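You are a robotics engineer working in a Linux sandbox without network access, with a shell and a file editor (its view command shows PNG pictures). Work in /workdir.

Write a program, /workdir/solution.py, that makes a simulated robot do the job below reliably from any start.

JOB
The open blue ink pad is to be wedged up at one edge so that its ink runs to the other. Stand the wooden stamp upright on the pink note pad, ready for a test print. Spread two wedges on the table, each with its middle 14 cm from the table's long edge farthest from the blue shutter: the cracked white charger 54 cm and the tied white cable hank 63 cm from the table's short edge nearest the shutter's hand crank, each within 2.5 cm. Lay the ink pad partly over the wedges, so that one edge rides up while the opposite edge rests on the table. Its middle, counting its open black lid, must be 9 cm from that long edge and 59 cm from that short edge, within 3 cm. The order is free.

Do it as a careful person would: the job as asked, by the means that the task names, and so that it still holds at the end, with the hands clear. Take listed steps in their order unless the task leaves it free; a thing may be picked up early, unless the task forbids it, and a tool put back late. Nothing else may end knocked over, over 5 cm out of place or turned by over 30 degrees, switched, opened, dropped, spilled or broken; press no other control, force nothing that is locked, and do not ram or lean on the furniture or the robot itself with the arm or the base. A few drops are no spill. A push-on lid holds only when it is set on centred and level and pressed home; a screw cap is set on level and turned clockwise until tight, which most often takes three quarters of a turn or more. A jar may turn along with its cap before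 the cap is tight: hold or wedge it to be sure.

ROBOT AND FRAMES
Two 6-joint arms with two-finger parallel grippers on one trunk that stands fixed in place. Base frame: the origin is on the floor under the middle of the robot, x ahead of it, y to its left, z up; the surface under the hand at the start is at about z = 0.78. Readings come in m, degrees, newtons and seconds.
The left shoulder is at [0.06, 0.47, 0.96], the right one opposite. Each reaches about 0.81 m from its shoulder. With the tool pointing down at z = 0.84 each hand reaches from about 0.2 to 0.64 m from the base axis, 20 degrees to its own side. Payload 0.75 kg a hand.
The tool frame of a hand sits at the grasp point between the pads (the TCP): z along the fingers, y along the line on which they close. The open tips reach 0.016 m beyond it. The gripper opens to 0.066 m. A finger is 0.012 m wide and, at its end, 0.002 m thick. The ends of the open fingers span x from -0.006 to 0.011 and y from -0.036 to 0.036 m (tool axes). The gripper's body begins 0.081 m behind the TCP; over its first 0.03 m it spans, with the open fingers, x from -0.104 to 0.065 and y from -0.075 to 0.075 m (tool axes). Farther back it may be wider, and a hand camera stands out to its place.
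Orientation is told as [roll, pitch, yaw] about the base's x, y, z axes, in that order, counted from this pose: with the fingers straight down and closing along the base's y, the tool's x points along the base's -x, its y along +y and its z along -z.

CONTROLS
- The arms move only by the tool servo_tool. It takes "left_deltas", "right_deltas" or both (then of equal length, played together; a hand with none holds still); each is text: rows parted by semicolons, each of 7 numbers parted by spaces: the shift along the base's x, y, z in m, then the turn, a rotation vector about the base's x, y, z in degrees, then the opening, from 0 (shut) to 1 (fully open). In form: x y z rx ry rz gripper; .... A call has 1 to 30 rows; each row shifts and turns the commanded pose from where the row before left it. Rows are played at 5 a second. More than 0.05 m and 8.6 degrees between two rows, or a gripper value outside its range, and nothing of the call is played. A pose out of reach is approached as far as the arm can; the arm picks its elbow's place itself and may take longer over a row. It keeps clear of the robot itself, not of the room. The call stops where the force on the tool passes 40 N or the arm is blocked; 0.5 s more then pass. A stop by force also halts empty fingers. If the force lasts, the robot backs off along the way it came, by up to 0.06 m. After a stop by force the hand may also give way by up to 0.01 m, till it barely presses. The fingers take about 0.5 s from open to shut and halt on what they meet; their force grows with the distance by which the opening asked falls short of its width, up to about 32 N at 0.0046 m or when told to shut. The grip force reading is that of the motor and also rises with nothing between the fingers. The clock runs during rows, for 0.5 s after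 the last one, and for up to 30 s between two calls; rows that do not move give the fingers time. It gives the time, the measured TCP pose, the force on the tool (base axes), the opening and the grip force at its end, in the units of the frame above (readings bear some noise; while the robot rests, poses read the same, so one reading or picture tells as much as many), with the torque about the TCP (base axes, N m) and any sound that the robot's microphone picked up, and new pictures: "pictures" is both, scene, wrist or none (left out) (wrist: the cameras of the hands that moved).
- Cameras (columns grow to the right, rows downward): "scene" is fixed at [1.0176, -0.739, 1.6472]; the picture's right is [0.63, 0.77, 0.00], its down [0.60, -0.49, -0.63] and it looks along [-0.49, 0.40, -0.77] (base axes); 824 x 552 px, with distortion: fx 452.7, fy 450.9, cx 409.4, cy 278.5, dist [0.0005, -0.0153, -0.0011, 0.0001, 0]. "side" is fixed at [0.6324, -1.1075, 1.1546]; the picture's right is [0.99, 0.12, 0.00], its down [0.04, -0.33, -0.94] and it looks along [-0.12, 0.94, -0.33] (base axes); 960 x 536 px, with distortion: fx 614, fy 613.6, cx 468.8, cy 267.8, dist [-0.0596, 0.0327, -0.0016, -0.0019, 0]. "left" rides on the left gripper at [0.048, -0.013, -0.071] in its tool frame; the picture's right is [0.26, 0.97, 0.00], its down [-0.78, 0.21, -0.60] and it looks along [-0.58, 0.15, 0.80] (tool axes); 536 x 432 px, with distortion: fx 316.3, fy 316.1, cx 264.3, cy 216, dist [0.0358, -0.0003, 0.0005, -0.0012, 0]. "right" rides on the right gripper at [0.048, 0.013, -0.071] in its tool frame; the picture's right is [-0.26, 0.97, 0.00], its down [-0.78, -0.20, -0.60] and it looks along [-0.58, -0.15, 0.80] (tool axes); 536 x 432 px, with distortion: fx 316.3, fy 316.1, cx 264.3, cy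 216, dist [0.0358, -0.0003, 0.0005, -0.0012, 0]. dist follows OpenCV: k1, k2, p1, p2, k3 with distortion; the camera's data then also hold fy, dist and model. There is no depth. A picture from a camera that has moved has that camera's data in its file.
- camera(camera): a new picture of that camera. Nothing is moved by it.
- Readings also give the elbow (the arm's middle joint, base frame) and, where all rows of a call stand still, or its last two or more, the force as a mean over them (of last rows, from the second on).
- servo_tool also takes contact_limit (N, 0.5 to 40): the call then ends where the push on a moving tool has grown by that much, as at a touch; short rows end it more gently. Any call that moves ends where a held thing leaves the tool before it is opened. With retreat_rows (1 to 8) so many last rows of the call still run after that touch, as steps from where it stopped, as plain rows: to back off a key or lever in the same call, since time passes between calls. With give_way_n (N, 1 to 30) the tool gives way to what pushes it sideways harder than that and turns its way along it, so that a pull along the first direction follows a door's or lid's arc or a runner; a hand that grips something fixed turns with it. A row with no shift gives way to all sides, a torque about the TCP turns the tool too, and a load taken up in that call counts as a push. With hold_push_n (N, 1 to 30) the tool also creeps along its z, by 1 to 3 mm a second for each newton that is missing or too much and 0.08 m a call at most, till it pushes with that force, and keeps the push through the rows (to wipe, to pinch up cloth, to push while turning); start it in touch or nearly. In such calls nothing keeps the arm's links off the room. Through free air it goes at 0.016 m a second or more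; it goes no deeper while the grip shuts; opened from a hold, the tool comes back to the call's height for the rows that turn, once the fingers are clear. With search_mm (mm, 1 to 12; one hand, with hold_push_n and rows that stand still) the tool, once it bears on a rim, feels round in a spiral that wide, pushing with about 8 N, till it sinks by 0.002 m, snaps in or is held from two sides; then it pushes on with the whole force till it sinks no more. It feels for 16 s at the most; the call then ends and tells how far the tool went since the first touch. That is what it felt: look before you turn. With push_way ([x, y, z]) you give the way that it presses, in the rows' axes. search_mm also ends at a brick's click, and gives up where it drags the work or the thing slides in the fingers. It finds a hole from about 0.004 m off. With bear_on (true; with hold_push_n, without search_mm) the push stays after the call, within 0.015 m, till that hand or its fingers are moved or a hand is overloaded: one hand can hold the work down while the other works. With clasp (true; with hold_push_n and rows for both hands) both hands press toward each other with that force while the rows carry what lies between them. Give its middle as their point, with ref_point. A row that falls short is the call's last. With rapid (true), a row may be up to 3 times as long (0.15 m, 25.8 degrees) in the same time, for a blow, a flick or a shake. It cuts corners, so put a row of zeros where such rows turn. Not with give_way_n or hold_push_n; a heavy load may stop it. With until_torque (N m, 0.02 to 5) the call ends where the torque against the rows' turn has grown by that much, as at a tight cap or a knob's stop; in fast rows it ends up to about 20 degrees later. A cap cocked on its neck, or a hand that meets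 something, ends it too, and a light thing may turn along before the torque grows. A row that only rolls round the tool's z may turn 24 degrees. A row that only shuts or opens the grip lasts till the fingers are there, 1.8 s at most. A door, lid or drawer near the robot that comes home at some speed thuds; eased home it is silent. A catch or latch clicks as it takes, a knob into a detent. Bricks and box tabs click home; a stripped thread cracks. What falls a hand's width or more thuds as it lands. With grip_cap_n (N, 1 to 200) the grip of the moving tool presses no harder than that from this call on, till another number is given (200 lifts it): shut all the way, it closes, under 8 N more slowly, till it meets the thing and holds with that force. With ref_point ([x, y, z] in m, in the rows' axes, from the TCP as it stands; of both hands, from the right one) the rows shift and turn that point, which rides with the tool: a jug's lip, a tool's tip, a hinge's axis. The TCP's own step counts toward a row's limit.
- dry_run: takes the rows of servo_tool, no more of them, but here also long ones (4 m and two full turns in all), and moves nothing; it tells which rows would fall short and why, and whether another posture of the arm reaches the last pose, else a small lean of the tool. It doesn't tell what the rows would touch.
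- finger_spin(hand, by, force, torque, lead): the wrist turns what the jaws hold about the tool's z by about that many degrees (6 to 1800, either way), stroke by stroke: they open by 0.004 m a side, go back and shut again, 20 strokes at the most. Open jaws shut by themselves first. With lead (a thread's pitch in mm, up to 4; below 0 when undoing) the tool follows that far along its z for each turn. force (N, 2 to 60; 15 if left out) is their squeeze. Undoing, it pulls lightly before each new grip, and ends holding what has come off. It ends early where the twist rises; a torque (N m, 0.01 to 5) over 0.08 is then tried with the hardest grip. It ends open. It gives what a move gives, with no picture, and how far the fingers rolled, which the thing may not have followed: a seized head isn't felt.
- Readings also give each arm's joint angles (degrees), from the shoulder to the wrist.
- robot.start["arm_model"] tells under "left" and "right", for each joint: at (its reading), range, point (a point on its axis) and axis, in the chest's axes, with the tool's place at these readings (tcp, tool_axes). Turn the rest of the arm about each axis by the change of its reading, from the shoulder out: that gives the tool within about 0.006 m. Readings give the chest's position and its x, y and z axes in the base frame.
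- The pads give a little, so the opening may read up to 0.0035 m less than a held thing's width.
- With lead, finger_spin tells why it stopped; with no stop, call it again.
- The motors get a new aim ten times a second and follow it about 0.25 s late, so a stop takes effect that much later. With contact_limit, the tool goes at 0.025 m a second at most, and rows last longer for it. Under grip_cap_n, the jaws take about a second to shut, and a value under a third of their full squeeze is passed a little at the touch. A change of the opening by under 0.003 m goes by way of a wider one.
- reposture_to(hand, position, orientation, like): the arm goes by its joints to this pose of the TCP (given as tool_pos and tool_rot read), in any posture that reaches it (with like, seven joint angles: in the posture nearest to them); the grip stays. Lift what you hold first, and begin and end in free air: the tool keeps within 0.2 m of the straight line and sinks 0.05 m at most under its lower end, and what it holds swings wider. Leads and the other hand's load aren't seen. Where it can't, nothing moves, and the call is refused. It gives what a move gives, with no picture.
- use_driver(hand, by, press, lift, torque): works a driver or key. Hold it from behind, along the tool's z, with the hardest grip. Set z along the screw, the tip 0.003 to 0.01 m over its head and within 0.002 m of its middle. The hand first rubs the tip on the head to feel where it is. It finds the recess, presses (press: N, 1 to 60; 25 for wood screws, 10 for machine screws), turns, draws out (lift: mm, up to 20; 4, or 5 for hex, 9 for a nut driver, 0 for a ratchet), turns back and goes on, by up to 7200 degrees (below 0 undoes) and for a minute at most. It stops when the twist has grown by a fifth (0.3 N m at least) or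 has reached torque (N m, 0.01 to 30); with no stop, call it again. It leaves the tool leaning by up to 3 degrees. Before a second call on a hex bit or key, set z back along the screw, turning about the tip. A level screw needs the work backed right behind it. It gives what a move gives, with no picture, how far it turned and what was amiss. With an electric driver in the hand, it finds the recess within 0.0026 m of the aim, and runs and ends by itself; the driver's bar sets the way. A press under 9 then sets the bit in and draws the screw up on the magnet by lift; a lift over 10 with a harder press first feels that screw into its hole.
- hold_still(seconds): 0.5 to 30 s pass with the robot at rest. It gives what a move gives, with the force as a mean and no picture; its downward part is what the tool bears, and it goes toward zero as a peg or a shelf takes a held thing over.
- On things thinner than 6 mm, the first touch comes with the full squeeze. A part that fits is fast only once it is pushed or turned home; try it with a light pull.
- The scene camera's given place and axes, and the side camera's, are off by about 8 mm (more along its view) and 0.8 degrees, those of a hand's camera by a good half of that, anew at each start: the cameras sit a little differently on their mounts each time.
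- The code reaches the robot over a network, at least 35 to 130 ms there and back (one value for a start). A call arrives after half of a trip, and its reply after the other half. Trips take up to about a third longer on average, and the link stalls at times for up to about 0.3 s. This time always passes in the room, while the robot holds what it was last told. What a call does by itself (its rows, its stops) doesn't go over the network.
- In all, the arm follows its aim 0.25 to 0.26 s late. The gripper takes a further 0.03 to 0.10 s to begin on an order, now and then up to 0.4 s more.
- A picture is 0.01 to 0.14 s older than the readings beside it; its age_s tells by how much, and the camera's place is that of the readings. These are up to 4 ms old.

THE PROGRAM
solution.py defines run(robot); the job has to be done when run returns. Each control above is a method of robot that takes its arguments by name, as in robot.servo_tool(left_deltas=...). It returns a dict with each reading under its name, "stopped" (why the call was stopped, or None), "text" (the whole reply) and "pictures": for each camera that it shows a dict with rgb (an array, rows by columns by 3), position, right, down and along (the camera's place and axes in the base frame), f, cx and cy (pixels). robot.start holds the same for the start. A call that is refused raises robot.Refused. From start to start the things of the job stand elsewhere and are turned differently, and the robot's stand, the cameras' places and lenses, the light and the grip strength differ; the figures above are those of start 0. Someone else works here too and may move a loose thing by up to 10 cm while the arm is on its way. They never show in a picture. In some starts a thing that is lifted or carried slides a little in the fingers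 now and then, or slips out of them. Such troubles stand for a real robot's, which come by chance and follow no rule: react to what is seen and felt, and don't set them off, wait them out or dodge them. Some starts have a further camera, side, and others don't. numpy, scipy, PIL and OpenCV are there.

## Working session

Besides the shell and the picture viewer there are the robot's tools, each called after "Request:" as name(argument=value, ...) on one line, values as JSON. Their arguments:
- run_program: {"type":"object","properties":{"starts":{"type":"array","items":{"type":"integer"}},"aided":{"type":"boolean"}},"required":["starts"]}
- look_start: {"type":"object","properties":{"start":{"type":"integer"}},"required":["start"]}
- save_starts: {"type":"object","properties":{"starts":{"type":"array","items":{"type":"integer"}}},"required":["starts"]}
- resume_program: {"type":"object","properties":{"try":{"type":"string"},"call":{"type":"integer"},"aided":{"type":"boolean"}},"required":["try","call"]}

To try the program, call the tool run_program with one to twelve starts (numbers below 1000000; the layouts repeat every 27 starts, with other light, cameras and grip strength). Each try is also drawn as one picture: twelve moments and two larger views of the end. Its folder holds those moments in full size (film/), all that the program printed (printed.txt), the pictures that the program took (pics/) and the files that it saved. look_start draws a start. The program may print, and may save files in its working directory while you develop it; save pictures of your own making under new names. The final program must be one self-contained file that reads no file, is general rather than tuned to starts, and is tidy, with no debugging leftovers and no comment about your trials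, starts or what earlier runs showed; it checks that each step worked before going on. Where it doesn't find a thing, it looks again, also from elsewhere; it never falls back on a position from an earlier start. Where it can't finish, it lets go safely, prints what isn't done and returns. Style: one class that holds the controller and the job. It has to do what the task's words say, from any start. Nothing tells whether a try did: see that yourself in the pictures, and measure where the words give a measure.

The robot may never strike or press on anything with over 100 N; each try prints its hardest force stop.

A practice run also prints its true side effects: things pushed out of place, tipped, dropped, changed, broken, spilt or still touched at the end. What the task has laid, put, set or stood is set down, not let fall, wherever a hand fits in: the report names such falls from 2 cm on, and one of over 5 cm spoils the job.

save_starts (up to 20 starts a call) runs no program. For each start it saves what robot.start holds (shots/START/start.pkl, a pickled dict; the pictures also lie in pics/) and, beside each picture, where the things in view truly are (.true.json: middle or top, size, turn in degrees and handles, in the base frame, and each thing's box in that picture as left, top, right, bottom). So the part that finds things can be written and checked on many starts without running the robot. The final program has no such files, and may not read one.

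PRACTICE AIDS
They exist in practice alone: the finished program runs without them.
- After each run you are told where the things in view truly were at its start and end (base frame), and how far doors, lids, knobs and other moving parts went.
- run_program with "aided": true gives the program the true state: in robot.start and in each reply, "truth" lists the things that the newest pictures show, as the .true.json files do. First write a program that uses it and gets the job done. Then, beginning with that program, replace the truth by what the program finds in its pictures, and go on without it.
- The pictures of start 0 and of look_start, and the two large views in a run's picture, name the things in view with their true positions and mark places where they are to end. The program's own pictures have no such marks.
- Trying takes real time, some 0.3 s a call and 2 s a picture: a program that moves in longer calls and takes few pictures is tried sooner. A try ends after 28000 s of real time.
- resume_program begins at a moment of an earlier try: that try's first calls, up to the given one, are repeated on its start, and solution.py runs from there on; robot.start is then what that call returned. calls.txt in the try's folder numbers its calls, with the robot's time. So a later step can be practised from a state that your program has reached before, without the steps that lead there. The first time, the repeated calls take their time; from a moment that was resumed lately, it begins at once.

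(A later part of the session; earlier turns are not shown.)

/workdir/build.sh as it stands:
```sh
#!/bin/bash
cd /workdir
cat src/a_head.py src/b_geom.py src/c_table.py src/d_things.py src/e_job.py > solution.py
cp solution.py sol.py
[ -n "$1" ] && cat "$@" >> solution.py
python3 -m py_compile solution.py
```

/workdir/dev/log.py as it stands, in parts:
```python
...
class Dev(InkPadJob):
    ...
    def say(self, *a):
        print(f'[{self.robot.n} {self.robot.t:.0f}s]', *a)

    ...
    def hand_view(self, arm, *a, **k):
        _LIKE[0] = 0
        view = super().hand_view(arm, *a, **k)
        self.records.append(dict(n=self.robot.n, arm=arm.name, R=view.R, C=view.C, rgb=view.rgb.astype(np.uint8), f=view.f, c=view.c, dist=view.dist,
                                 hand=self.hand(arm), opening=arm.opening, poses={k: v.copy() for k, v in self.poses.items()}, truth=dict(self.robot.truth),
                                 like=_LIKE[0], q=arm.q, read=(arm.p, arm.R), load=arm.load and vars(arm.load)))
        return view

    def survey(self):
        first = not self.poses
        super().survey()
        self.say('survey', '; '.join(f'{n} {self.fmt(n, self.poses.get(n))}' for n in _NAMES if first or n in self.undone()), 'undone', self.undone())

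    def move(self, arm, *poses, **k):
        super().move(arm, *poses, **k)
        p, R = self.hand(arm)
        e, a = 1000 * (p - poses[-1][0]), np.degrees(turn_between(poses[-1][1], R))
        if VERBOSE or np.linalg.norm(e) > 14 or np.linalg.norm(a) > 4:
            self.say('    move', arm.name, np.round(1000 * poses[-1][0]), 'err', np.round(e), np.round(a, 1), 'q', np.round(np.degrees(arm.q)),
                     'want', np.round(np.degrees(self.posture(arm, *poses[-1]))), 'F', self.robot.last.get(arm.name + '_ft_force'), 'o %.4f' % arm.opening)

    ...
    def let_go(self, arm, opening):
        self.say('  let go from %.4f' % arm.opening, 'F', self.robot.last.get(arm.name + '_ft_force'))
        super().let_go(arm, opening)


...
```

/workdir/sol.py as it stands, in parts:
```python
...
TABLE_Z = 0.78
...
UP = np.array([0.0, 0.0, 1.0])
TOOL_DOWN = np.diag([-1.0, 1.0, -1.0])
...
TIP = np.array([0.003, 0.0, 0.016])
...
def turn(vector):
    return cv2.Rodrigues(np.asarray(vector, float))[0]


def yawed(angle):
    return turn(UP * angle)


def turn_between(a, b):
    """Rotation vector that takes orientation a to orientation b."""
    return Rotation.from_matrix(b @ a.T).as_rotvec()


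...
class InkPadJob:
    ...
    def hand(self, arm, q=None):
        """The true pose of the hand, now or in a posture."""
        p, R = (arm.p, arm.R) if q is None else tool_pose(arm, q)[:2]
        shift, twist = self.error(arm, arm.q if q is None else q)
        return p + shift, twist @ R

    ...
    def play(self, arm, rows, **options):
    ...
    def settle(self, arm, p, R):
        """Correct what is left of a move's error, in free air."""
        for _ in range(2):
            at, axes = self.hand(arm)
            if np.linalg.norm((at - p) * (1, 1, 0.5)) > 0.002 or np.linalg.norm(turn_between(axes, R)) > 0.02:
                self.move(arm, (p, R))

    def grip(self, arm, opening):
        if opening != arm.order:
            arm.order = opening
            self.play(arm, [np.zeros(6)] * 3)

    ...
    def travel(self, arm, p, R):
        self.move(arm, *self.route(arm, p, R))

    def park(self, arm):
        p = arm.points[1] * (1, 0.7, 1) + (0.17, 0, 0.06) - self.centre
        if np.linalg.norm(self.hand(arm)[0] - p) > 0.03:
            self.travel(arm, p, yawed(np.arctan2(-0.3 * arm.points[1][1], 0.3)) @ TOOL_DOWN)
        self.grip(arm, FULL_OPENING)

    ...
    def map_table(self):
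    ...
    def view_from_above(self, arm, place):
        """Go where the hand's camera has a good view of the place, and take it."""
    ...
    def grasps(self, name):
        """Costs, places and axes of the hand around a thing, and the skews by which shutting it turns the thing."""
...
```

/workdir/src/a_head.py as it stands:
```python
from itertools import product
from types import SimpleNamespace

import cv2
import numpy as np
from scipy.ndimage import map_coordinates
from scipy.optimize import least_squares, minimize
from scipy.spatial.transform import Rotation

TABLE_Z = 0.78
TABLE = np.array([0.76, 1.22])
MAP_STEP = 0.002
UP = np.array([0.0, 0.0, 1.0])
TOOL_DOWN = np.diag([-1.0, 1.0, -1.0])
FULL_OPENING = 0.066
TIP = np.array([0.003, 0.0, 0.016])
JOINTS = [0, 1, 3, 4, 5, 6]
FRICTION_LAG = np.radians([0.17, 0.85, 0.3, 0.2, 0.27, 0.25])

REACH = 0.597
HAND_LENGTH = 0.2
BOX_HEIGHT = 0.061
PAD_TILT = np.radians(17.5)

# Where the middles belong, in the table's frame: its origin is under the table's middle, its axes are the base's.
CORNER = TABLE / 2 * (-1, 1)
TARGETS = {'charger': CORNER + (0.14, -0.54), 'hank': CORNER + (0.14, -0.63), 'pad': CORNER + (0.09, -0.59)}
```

```bash
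cd /workdir; for s in 7 4; do grep -v survey runs/011_start$s/printed.txt | sed 's/tip-over-bottom/tob/' | cut -c1-150 | head -$((s==7?30:62)); echo; done
```

```text
[4 6s] TRIAL 0.002 0.0
[6 16s]   spot hand pad 0.85 -181 245 69 r0 p0 y0 | err -1 0 -0 y0 tilt0 loc 0.95
[11 30s]    down       tip [-181.3  243.4   75.2] pad [-190.  244.   69.] tilt 0 yaw 0.0 tob 14.2 o 0.0200 F [2.7, 0.0, 10.1] rot [ 0.1 -0.5  0.2]
[13 32s]    shut       tip [-181.4  242.9   74.6] pad [-190.  245.   68.] tilt 0 yaw 0.0 tob 14.6 o 0.0024 F [-0.7, 0.2, 6.3] rot [ 0.2 -0.5  0.1]
[15 34s]    lifted     tip [-185.1  242.9   79.3] pad [-194.  244.   73.] tilt 1 yaw 0.0 tob 14.3 o 0.0024 F [0.4, 0.2, -10.2] rot [0.4 0.9 0.1]
  [17] STOP stopped in row 8 (left hand): the held thing left the tool; the commanded pose is now the measured one
[18 40s]    LOST       tip [-181.6  240.1   87.6] pad [-190.  246.   69.] tilt 0 yaw 0.0 tob 26.6 o 0.0000 F [-4.3, 2.4, -1.6] rot [ 0.1 -0.4  0. ]
[18 40s]   let go from 0.0000 F [-4.3, 2.4, -1.6]
[20 44s] TRIAL 0.004 0.003
[23 49s]   spot hand pad 0.87 -181 246 69 r0 p0 y1 | err -1 0 -0 y1 tilt0 loc 0.96
[28 60s]    down       tip [-181.3  244.5   74.6] pad [-189.  245.   68.] tilt 0 yaw 0.0 tob 14.6 o 0.0196 F [1.2, 0.6, 12.1] rot [-0.2 -0.3  0.9]
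[30 63s]    shut       tip [-180.9  243.8   74.4] pad [-189.  245.   68.] tilt 0 yaw 1.0 tob 14.4 o 0.0021 F [0.1, 0.9, 12.3] rot [-0.2 -0.5  0.7]
[32 65s]    lifted     tip [-184.4  244.2   78. ] pad [-192.  246.   72.] tilt 1 yaw 1.0 tob 14.0 o 0.0021 F [-0.3, 0.5, -9.7] rot [0.5 0.7 0.6]
[35 71s]    carried    tip [-179.5  244.5   86.9] pad [-187.  247.   81.] tilt 0 yaw 1.0 tob 13.9 o 0.0021 F [-13.3, 6.7, -1.2] rot [-0.  -0.5  1.1]
[37 73s]    set        tip [-178.9  241.1   74.7] pad [-187.  243.   69.] tilt 0 yaw 1.0 tob 13.7 o 0.0021 F [1.2, -1.5, 8.2] rot [-0.6 -0.7  0.4]
[39 76s]    opened     tip [-178.3  241.1   74.3] pad [-186.  240.   69.] tilt 0 yaw 1.0 tob 13.3 o 0.0083 F [0.7, -0.7, 7.1] rot [-0.7 -1.   0.3]
[41 78s]    raised     tip [-182.5  246.4   81.4] pad [-190.  246.   76.] tilt 1 yaw 1.0 tob 13.4 o 0.0083 F [-0.5, 0.5, -9.3] rot [0.3 0.3 1.1]
[45 91s]    rocked     tip [-180.5  244.5   84.1] pad [-189.  244.   79.] tilt 3 yaw 1.0 tob 13.1 o 0.0083 F [16.0, -7.1, -3.3] rot [ 0.2 -0.3  0.5]
[49 104s]    rocked     tip [-181.8  244.7   82.2] pad [-190.  244.   77.] tilt 1 yaw 1.0 tob 13.2 o 0.0083 F [15.5, -6.2, -3.9] rot [-0.2 -0.1  0.8]
[53 116s]    rocked     tip [-179.6  244.6   83.7] pad [-188.  244.   79.] tilt 3 yaw 1.0 tob 12.7 o 0.0083 F [15.0, -7.6, -3.7] rot [-0.2  0.2  0.8]
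[53 116s] TRIAL 0.004 0.0
[56 122s]   spot hand pad -1.00 None loc 0.97
[63 136s]    down       tip [-181.1  243.3   73.8] pad [-189.  236.   69.] tilt 0 yaw 1.0 tob 12.8 o 0.0199 F [-4.8, 2.8, 4.9] rot [-0.4 -0.3  0.5]
[65 138s]    shut       tip [-181.   243.4   73.5] pad [-189.  245.   69.] tilt 0 yaw 1.0 tob 12.5 o 0.0022 F [-4.6, 2.5, 8.0] rot [-0.3 -0.2  0.3]
[67 140s]    lifted     tip [-182.4  242.6   82. ] pad [-190.  244.   77.] tilt 1 yaw 0.0 tob 13.0 o 0.0022 F [-0.4, 0.6, -8.9] rot [0.  0.6 0.1]
  [68] STOP stopped in row 5 (left hand): the held thing left the tool; the commanded pose is now the measured one
[69 143s]    LOST       tip [-180.   234.3   88.1] pad [-189.  222.   69.] tilt 0 yaw 1.0 tob 27.1 o 0.0000 F [-6.9, 5.1, 1.1] rot [-0.5 -0.6  0.7]
[69 143s]   let go from 0.0000 F [-6.9, 5.1, 1.1]
[71 147s] TRIAL 0.008 0.003
[74 152s]   spot hand pad -1.00 None loc 0.96

[4 6s] TRIAL 0.002 0.0
[6 15s]   spot hand pad 0.83 -182 301 69 r0 p0 y0 | err -2 1 -0 y0 tilt0 loc 0.96
[11 27s]    down       tip [-182.6  298.1   75.3] pad [-164.  297.   68.] tilt 0 yaw 0.0 tob 15.3 o 0.0190 F [1.1, 1.4, 12.8] rot [ 0.1 -0.1  0.2]
[13 29s]    shut       tip [-182.2  297.    74.9] pad [-164.  296.   68.] tilt 0 yaw 0.0 tob 14.9 o 0.0021 F [-0.2, 1.8, 15.0] rot [-0.3 -0.2  0.2]
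[15 31s]    lifted     tip [-184.6  297.9   82.5] pad [-167.  297.   76.] tilt 1 yaw 0.0 tob 14.5 o 0.0021 F [0.1, 0.0, -10.1] rot [-0.   0.6  0.2]
[18 36s]    carried    tip [-183.8  295.6   87.2] pad [-166.  294.   81.] tilt 0 yaw 0.0 tob 14.2 o 0.0021 F [-11.2, 4.3, -1.3] rot [-0.4 -0.2  0.3]
[20 39s]    set        tip [-180.4  297.3   76.1] pad [-162.  296.   69.] tilt 0 yaw 0.0 tob 15.1 o 0.0021 F [3.1, -2.0, 8.4] rot [-0.3 -0.6 -0.1]
[22 41s]    opened     tip [-180.4  297.8   75.9] pad [-162.  294.   69.] tilt 0 yaw 0.0 tob 14.9 o 0.0083 F [1.7, 0.3, -0.2] rot [-0.2 -0.6 -0.3]
[24 43s]    raised     tip [-184.   297.4   85.4] pad [-166.  294.   79.] tilt 1 yaw 1.0 tob 14.4 o 0.0083 F [0.1, 0.1, -9.4] rot [-0.3  0.1  1. ]
[28 55s]    rocked     tip [-182.9  297.1   88. ] pad [-165.  293.   82.] tilt 1 yaw 0.0 tob 14.0 o 0.0083 F [13.8, -1.2, -1.9] rot [-0.6  0.3  0.2]
[32 68s]    rocked     tip [-182.8  297.4   86.8] pad [-165.  293.   81.] tilt 1 yaw 0.0 tob 13.8 o 0.0083 F [12.2, -1.3, -3.0] rot [-0.1 -0.3  0.3]
[36 80s]    rocked     tip [-182.9  299.1   87.7] pad [-165.  295.   82.] tilt 0 yaw 0.0 tob 13.7 o 0.0083 F [15.7, -2.4, -2.8] rot [-0.2  0.  -0.1]
[36 80s] TRIAL 0.004 0.003
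[39 84s]   spot hand pad -1.00 None loc 0.97
[44 96s]    down       tip [-181.6  298.6   74.1] pad [-164.  288.   69.] tilt 0 yaw 0.0 tob 13.1 o 0.0202 F [1.2, 0.5, 9.8] rot [ 0.2 -0.3  0.1]
[46 98s]    shut       tip [-181.1  298.2   73.9] pad [-163.  297.   69.] tilt 0 yaw 0.0 tob 12.9 o 0.0020 F [-3.9, -0.6, 4.6] rot [ 0.2 -0.4 -0. ]
[48 100s]    lifted     tip [-182.2  298.7   83.6] pad [-164.  297.   78.] tilt 1 yaw 0.0 tob 13.6 o 0.0020 F [-0.3, -1.1, -10.9] rot [ 0.4  0.4 -0. ]
[51 105s]    carried    tip [-182.6  296.9   84.5] pad [-165.  296.   79.] tilt 1 yaw 0.0 tob 13.5 o 0.0020 F [-12.0, 3.7, -1.8] rot [ 0.3 -0.2 -0.2]
[53 107s]    set        tip [-180.2  296.9   73.4] pad [-163.  295.   68.] tilt 0 yaw 0.0 tob 13.4 o 0.0020 F [3.8, -1.7, 16.1] rot [ 0.  -0.8 -0.2]
[55 110s]    opened     tip [-180.4  297.2   74.5] pad [-162.  293.   69.] tilt 0 yaw 0.0 tob 13.5 o 0.0081 F [0.8, -0.8, 0.0] rot [-0.1 -0.9 -0.2]
[57 112s]    raised     tip [-182.5  300.6   82. ] pad [-165.  296.   76.] tilt 1 yaw 1.0 tob 14.0 o 0.0081 F [-0.1, 0.5, -11.0] rot [ 0.5 -0.2  0.4]
[61 124s]    rocked     tip [-183.   301.2   84. ] pad [-165.  297.   79.] tilt 2 yaw 1.0 tob 13.0 o 0.0081 F [14.7, -2.7, -3.6] rot [ 0.4 -0.2  0.2]
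[65 137s]    rocked     tip [-179.7  298.3   84.2] pad [-162.  294.   79.] tilt 1 yaw 0.0 tob 13.2 o 0.0081 F [15.3, -2.1, -3.3] rot [ 0.1 -0.5 -0.3]
[69 149s]    rocked     tip [-183.4  297.7   83.7] pad [-165.  294.   78.] tilt 3 yaw 1.0 tob 13.7 o 0.0081 F [14.7, -3.2, -3.0] rot [ 0.  -0.3  0.3]
[69 149s] TRIAL 0.004 0.0
[72 154s]   spot hand pad -1.00 None loc 0.97
[77 164s]    down       tip [-180.7  300.    73.7] pad [-163.  290.   68.] tilt 0 yaw 0.0 tob 13.7 o 0.0198 F [-0.5, 0.0, 9.7] rot [-0.1 -0.4  0.4]
[79 166s]    shut       tip [-180.3  299.5   73.7] pad [-163.  298.   68.] tilt 0 yaw 1.0 tob 13.7 o 0.0020 F [1.2, -2.9, 6.2] rot [-0.2 -0.6  0.3]
[81 168s]    lifted     tip [-182.8  300.6   81.9] pad [-165.  300.   77.] tilt 1 yaw 1.0 tob 12.9 o 0.0020 F [-0.1, -1.6, -10.5] rot [0.  0.3 0.3]
[84 174s]    carried    tip [-178.3  298.8   85.5] pad [-161.  297.   80.] tilt 0 yaw 1.0 tob 13.5 o 0.0020 F [-12.4, 4.2, -1.5] rot [-0.1 -0.5  0.5]
[86 176s]    set        tip [-180.3  299.5   74.9] pad [-162.  298.   70.] tilt 1 yaw 0.0 tob 12.9 o 0.0020 F [1.6, -1.6, 6.4] rot [-0.2 -0.9 -0. ]
[88 179s]    opened     tip [-180.4  299.9   74.8] pad [-163.  296.   69.] tilt 0 yaw 0.0 tob 13.8 o 0.0081 F [0.7, 0.5, -0.6] rot [-0.1 -0.9 -0.1]
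[90 181s]    raised     tip [-181.2  299.2   83.8] pad [-164.  295.   79.] tilt 0 yaw 1.0 tob 12.8 o 0.0081 F [-0.4, -0.4, -11.0] rot [-0.4 -0.3  0.6]
[94 193s]    rocked     tip [-182.6  300.6   84.4] pad [-165.  297.   79.] tilt 2 yaw 1.0 tob 13.4 o 0.0081 F [14.3, -2.3, -3.5] rot [-0.1 -0.7  0.4]
[98 205s]    rocked     tip [-178.2  301.1   84.3] pad [-160.  297.   79.] tilt 1 yaw 1.0 tob 13.3 o 0.0081 F [14.8, -2.7, -3.0] rot [-0.2 -0.5  0.7]
[102 217s]    rocked     tip [-181.9  299.5   83.7] pad [-164.  296.   79.] tilt 3 yaw 1.0 tob 12.7 o 0.0081 F [12.7, -0.7, -4.8] rot [-0.2 -0.1  0.5]
[102 217s] TRIAL 0.008 0.003
[105 222s]   spot hand pad -1.00 None loc 0.97
[110 233s]    down       tip [-180.1  298.5   72.9] pad [-163.  289.   68.] tilt 0 yaw 1.0 tob 12.9 o 0.0192 F [4.4, -0.5, 20.2] rot [-0.1 -1.   0.3]
[112 235s]    shut       tip [-179.8  297.    73. ] pad [-162.  295.   68.] tilt 0 yaw 1.0 tob 13.0 o 0.0020 F [1.7, -0.4, 18.7] rot [-0.2 -1.2  0.2]
[114 237s]    lifted     tip [-184.7  298.8   78.4] pad [-167.  298.   73.] tilt 1 yaw 0.0 tob 13.4 o 0.0020 F [-1.5, -0.8, -9.9] rot [ 0.3  0.3 -0.1]
[117 242s]    carried    tip [-180.1  298.6   84.6] pad [-162.  297.   80.] tilt 0 yaw 0.0 tob 12.6 o 0.0020 F [-10.4, 3.7, -1.5] rot [-0.3 -1.2  0.1]
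[119 245s]    set        tip [-177.4  297.6   73.6] pad [-160.  296.   69.] tilt 0 yaw 0.0 tob 12.6 o 0.0020 F [2.0, 1.2, 15.9] rot [-0.3 -1.8  0.1]
[121 248s]    opened     tip [-176.9  297.7   74.3] pad [-159.  294.   69.] tilt 0 yaw 1.0 tob 13.3 o 0.0083 F [1.8, -0.4, 1.3] rot [-0.3 -2.  -0.1]
[123 250s]    raised     tip [-183.6  296.4   80.3] pad [-166.  293.   75.] tilt 1 yaw 2.0 tob 13.3 o 0.0083 F [-0.7, 0.4, -10.2] rot [-0.3 -0.4  1. ]
[127 263s]    rocked     tip [-179.2  296.2   83.8] pad [-162.  292.   79.] tilt 1 yaw 1.0 tob 12.8 o 0.0083 F [14.6, -1.4, -3.6] rot [-0.  -1.3  0.2]
[131 275s]    rocked     tip [-181.2  298.1   83.5] pad [-163.  294.   78.] tilt 3 yaw 1.0 tob 13.5 o 0.0083 F [15.2, -2.0, -3.6] rot [ 0.  -0.8  0.4]
[135 287s]    rocked     tip [-181.9  297.3   82.5] pad [-164.  293.   77.] tilt 3 yaw 0.0 tob 13.5 o 0.0083 F [15.2, -1.6, -2.8] rot [-0.1 -0.8  0.2]
[135 287s] TRIAL 0.012 0.003
[138 292s]   spot hand pad -1.00 None loc 0.97
[144 303s]    down       tip [-179.6  297.9   72.8] pad [-162.  288.   68.] tilt 0 yaw 1.0 tob 12.8 o 0.0193 F [-1.8, 3.8, 28.3] rot [-0.1 -0.8  0.4]
[146 305s]    shut       tip [-178.6  295.4   72.5] pad [-162.  294.   68.] tilt 0 yaw 1.0 tob 12.5 o 0.0019 F [-2.8, -0.1, 24.3] rot [-0.5 -1.   0.5]
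[148 307s]    lifted     tip [-183.8  296.9   76.1] pad [-166.  296.   71.] tilt 1 yaw 1.0 tob 13.1 o 0.0019 F [1.0, -0.7, -9.1] rot [0.  0.4 0.5]
[151 313s]    carried    tip [-179.9  295.4   84.4] pad [-162.  294.   80.] tilt 1 yaw 1.0 tob 12.4 o 0.0019 F [-12.0, 4.2, -1.2] rot [-0.2 -1.2  0.5]
[153 315s]    set        tip [-177.5  294.1   73. ] pad [-160.  293.   69.] tilt 0 yaw 1.0 tob 12.0 o 0.0019 F [0.4, 0.1, 17.6] rot [-0.8 -1.3  0.5]
[155 318s]    opened     tip [-177.3  294.4   73.8] pad [-160.  290.   69.] tilt 0 yaw 1.0 tob 12.8 o 0.0081 F [1.5, -0.2, -0.1] rot [-0.9 -1.4  0.5]
[157 320s]    raised     tip [-180.3  295.5   77.8] pad [-163.  291.   73.] tilt 1 yaw 1.0 tob 12.8 o 0.0081 F [0.0, 1.5, -10.6] rot [-0.2 -0.6  0.6]
[161 332s]    rocked     tip [-178.7  296.    84.7] pad [-161.  292.   80.] tilt 1 yaw 1.0 tob 12.7 o 0.0081 F [14.2, -2.1, -3.2] rot [-0.2 -1.   0.4]
[165 345s]    rocked     tip [-180.4  295.1   82.8] pad [-162.  291.   78.] tilt 4 yaw 1.0 tob 12.8 o 0.0081 F [15.1, -1.9, -2.9] rot [-0.1 -0.7  0.8]
[169 357s]    rocked     tip [-180.3  296.2   82.1] pad [-162.  292.   77.] tilt 4 yaw 1.0 tob 13.1 o 0.0081 F [14.2, -2.0, -3.6] rot [-0.3 -0.5  0.7]
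cpu 32 s, robot 357 s, calls 169
```

```bash
cd /workdir; cat > exp/p2.py <<'E'


class Exp(Dev):
    def true_pad(self):
        t = self.robot.truth['ink pad']
        c = np.array(t['centre']) - np.r_[self.robot.truth['packing table']['top'][:2], 0]
        return np.r_[c - 0.008 * UP, 0, 0, np.radians(t['yaw'])], t['tilt']

    def rel(self, arm, tag, picture=True):
        if picture:
            self.hand_view(arm, measure=False)
        p, R = self.hand(arm)
        c, tilt = self.true_pad()
        tip = p + R @ TIP
        self.say(f'   {tag:8s} pad', np.round(1000 * (c[:3] - TABLE_Z * UP)), 'tilt', tilt, 'yaw %.0f' % np.degrees(c[5]),
                 'tip', np.round(1000 * (tip - c[:3]), 1), 'o %.4f' % arm.opening, 'Fz', self.robot.last['left_ft_force'][2], 'rot', np.round(np.degrees(turn_between(TOOL_DOWN, R))))

    def run(self):
        for arm in self.arms:
            self.park(arm)
        self.map_table()
        self.survey()
        arm = self.arms[0]
        home = self.poses['pad'].copy()
        for skew, relief in ((0.25, 0), (0.0, 1), (-0.4, 0), (0.25, 1), (0, 0)):
            self.say('TRIAL', skew, relief)
            self.view_from_above(arm, home)
            self.poses['pad'] = self.true_pad()[0]
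            if self.true_pad()[1] > 2:
                break
            _, p, R, _ = self.grasps('pad')[0]
            tip = p + R @ TIP
            R = yawed(skew) @ R
            p = tip - R @ TIP
            self.travel(arm, p - 0.065 * R[:, 2] + 0.015 * R[:, 0], R)
            self.hand_view(arm)
            self.grip(arm, 0.024)
            near = p - 0.012 * R[:, 2]
            self.move(arm, (near, R), step=0.012)
            self.settle(arm, near, R)
            self.move(arm, (p + 0.003 * R[:, 2], R), step=0.004)
            self.rel(arm, 'down', False)
            if relief:
                p0, R0 = self.hand(arm)
                arm.lag = np.zeros(6)
                self.play(arm, [np.r_[0, 0, 0.006, 0, 0, 0], np.zeros(6)])
                self.rel(arm, 'relief', False)
            self.grip(arm, 0.0)
            self.rel(arm, 'shut')
            p0, R0 = self.hand(arm)
            R0 = TOOL_DOWN
            p0 = np.r_[home[:2] + (0, -0.002), (p0 + R0 @ TIP)[2]] - R0 @ TIP
            self.move(arm, (p0 + 0.012 * UP, R0), step=0.006)
            self.rel(arm, 'lifted')
            if arm.opening < 0.001:
                self.let_go(arm, 0.02)
                continue
            try:
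                for k in range(2):
                    self.move(arm, (p0 + (0, -0.025, 0.012), R0), (p0 + (0, 0.025, 0.012), R0), (p0 + (0, 0, 0.012), R0))
                self.rel(arm, 'carried')
            except RuntimeError:
                self.rel(arm, 'LOST')
                self.let_go(arm, 0.02)
                continue
            self.move(arm, (p0 - 0.002 * UP, R0), step=0.004)
            self.rel(arm, 'set')
            self.grip(arm, 0.008)
            self.move(arm, (p0 + 0.012 * UP, R0), step=0.004)
            self.rel(arm, 'raised')
            if self.true_pad()[0][2] > 0.844:
                self.say('   HANGS')
                self.move(arm, (p0, R0), step=0.004)
                f = p0 + R0 @ (TIP + (0, -0.004, 0))
                for w in (0.02, 0.035, 0.05):
                    arm.order = w
                    self.move(arm, (f - R0 @ (TIP + (0, -w / 2, 0)), R0), step=0.004)
                self.rel(arm, 'spread')
                R1 = turn((-0.19, 0, 0)) @ R0
                p1 = f - R1 @ (TIP + (0, -0.025, 0))
                self.move(arm, (p1, R1), step=0.008)
                self.rel(arm, 'rolled')
                l = p1 + R1 @ (TIP + (0, 0.025, 0)) - 0.003 * UP
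                R2 = turn((-0.42, 0, 0)) @ R0
                p2 = l - R2 @ (TIP + (0, 0.025, 0))
                self.move(arm, (p2, R2), step=0.008)
                self.rel(arm, 'levered')
                self.move(arm, (p2 + 0.018 * UP, R2), step=0.006)
                self.rel(arm, 'raised2')
            self.let_go(arm, arm.order)


Dev = Exp
E
./build.sh dev/log.py exp/p2.py
```

```text
(no output)
```

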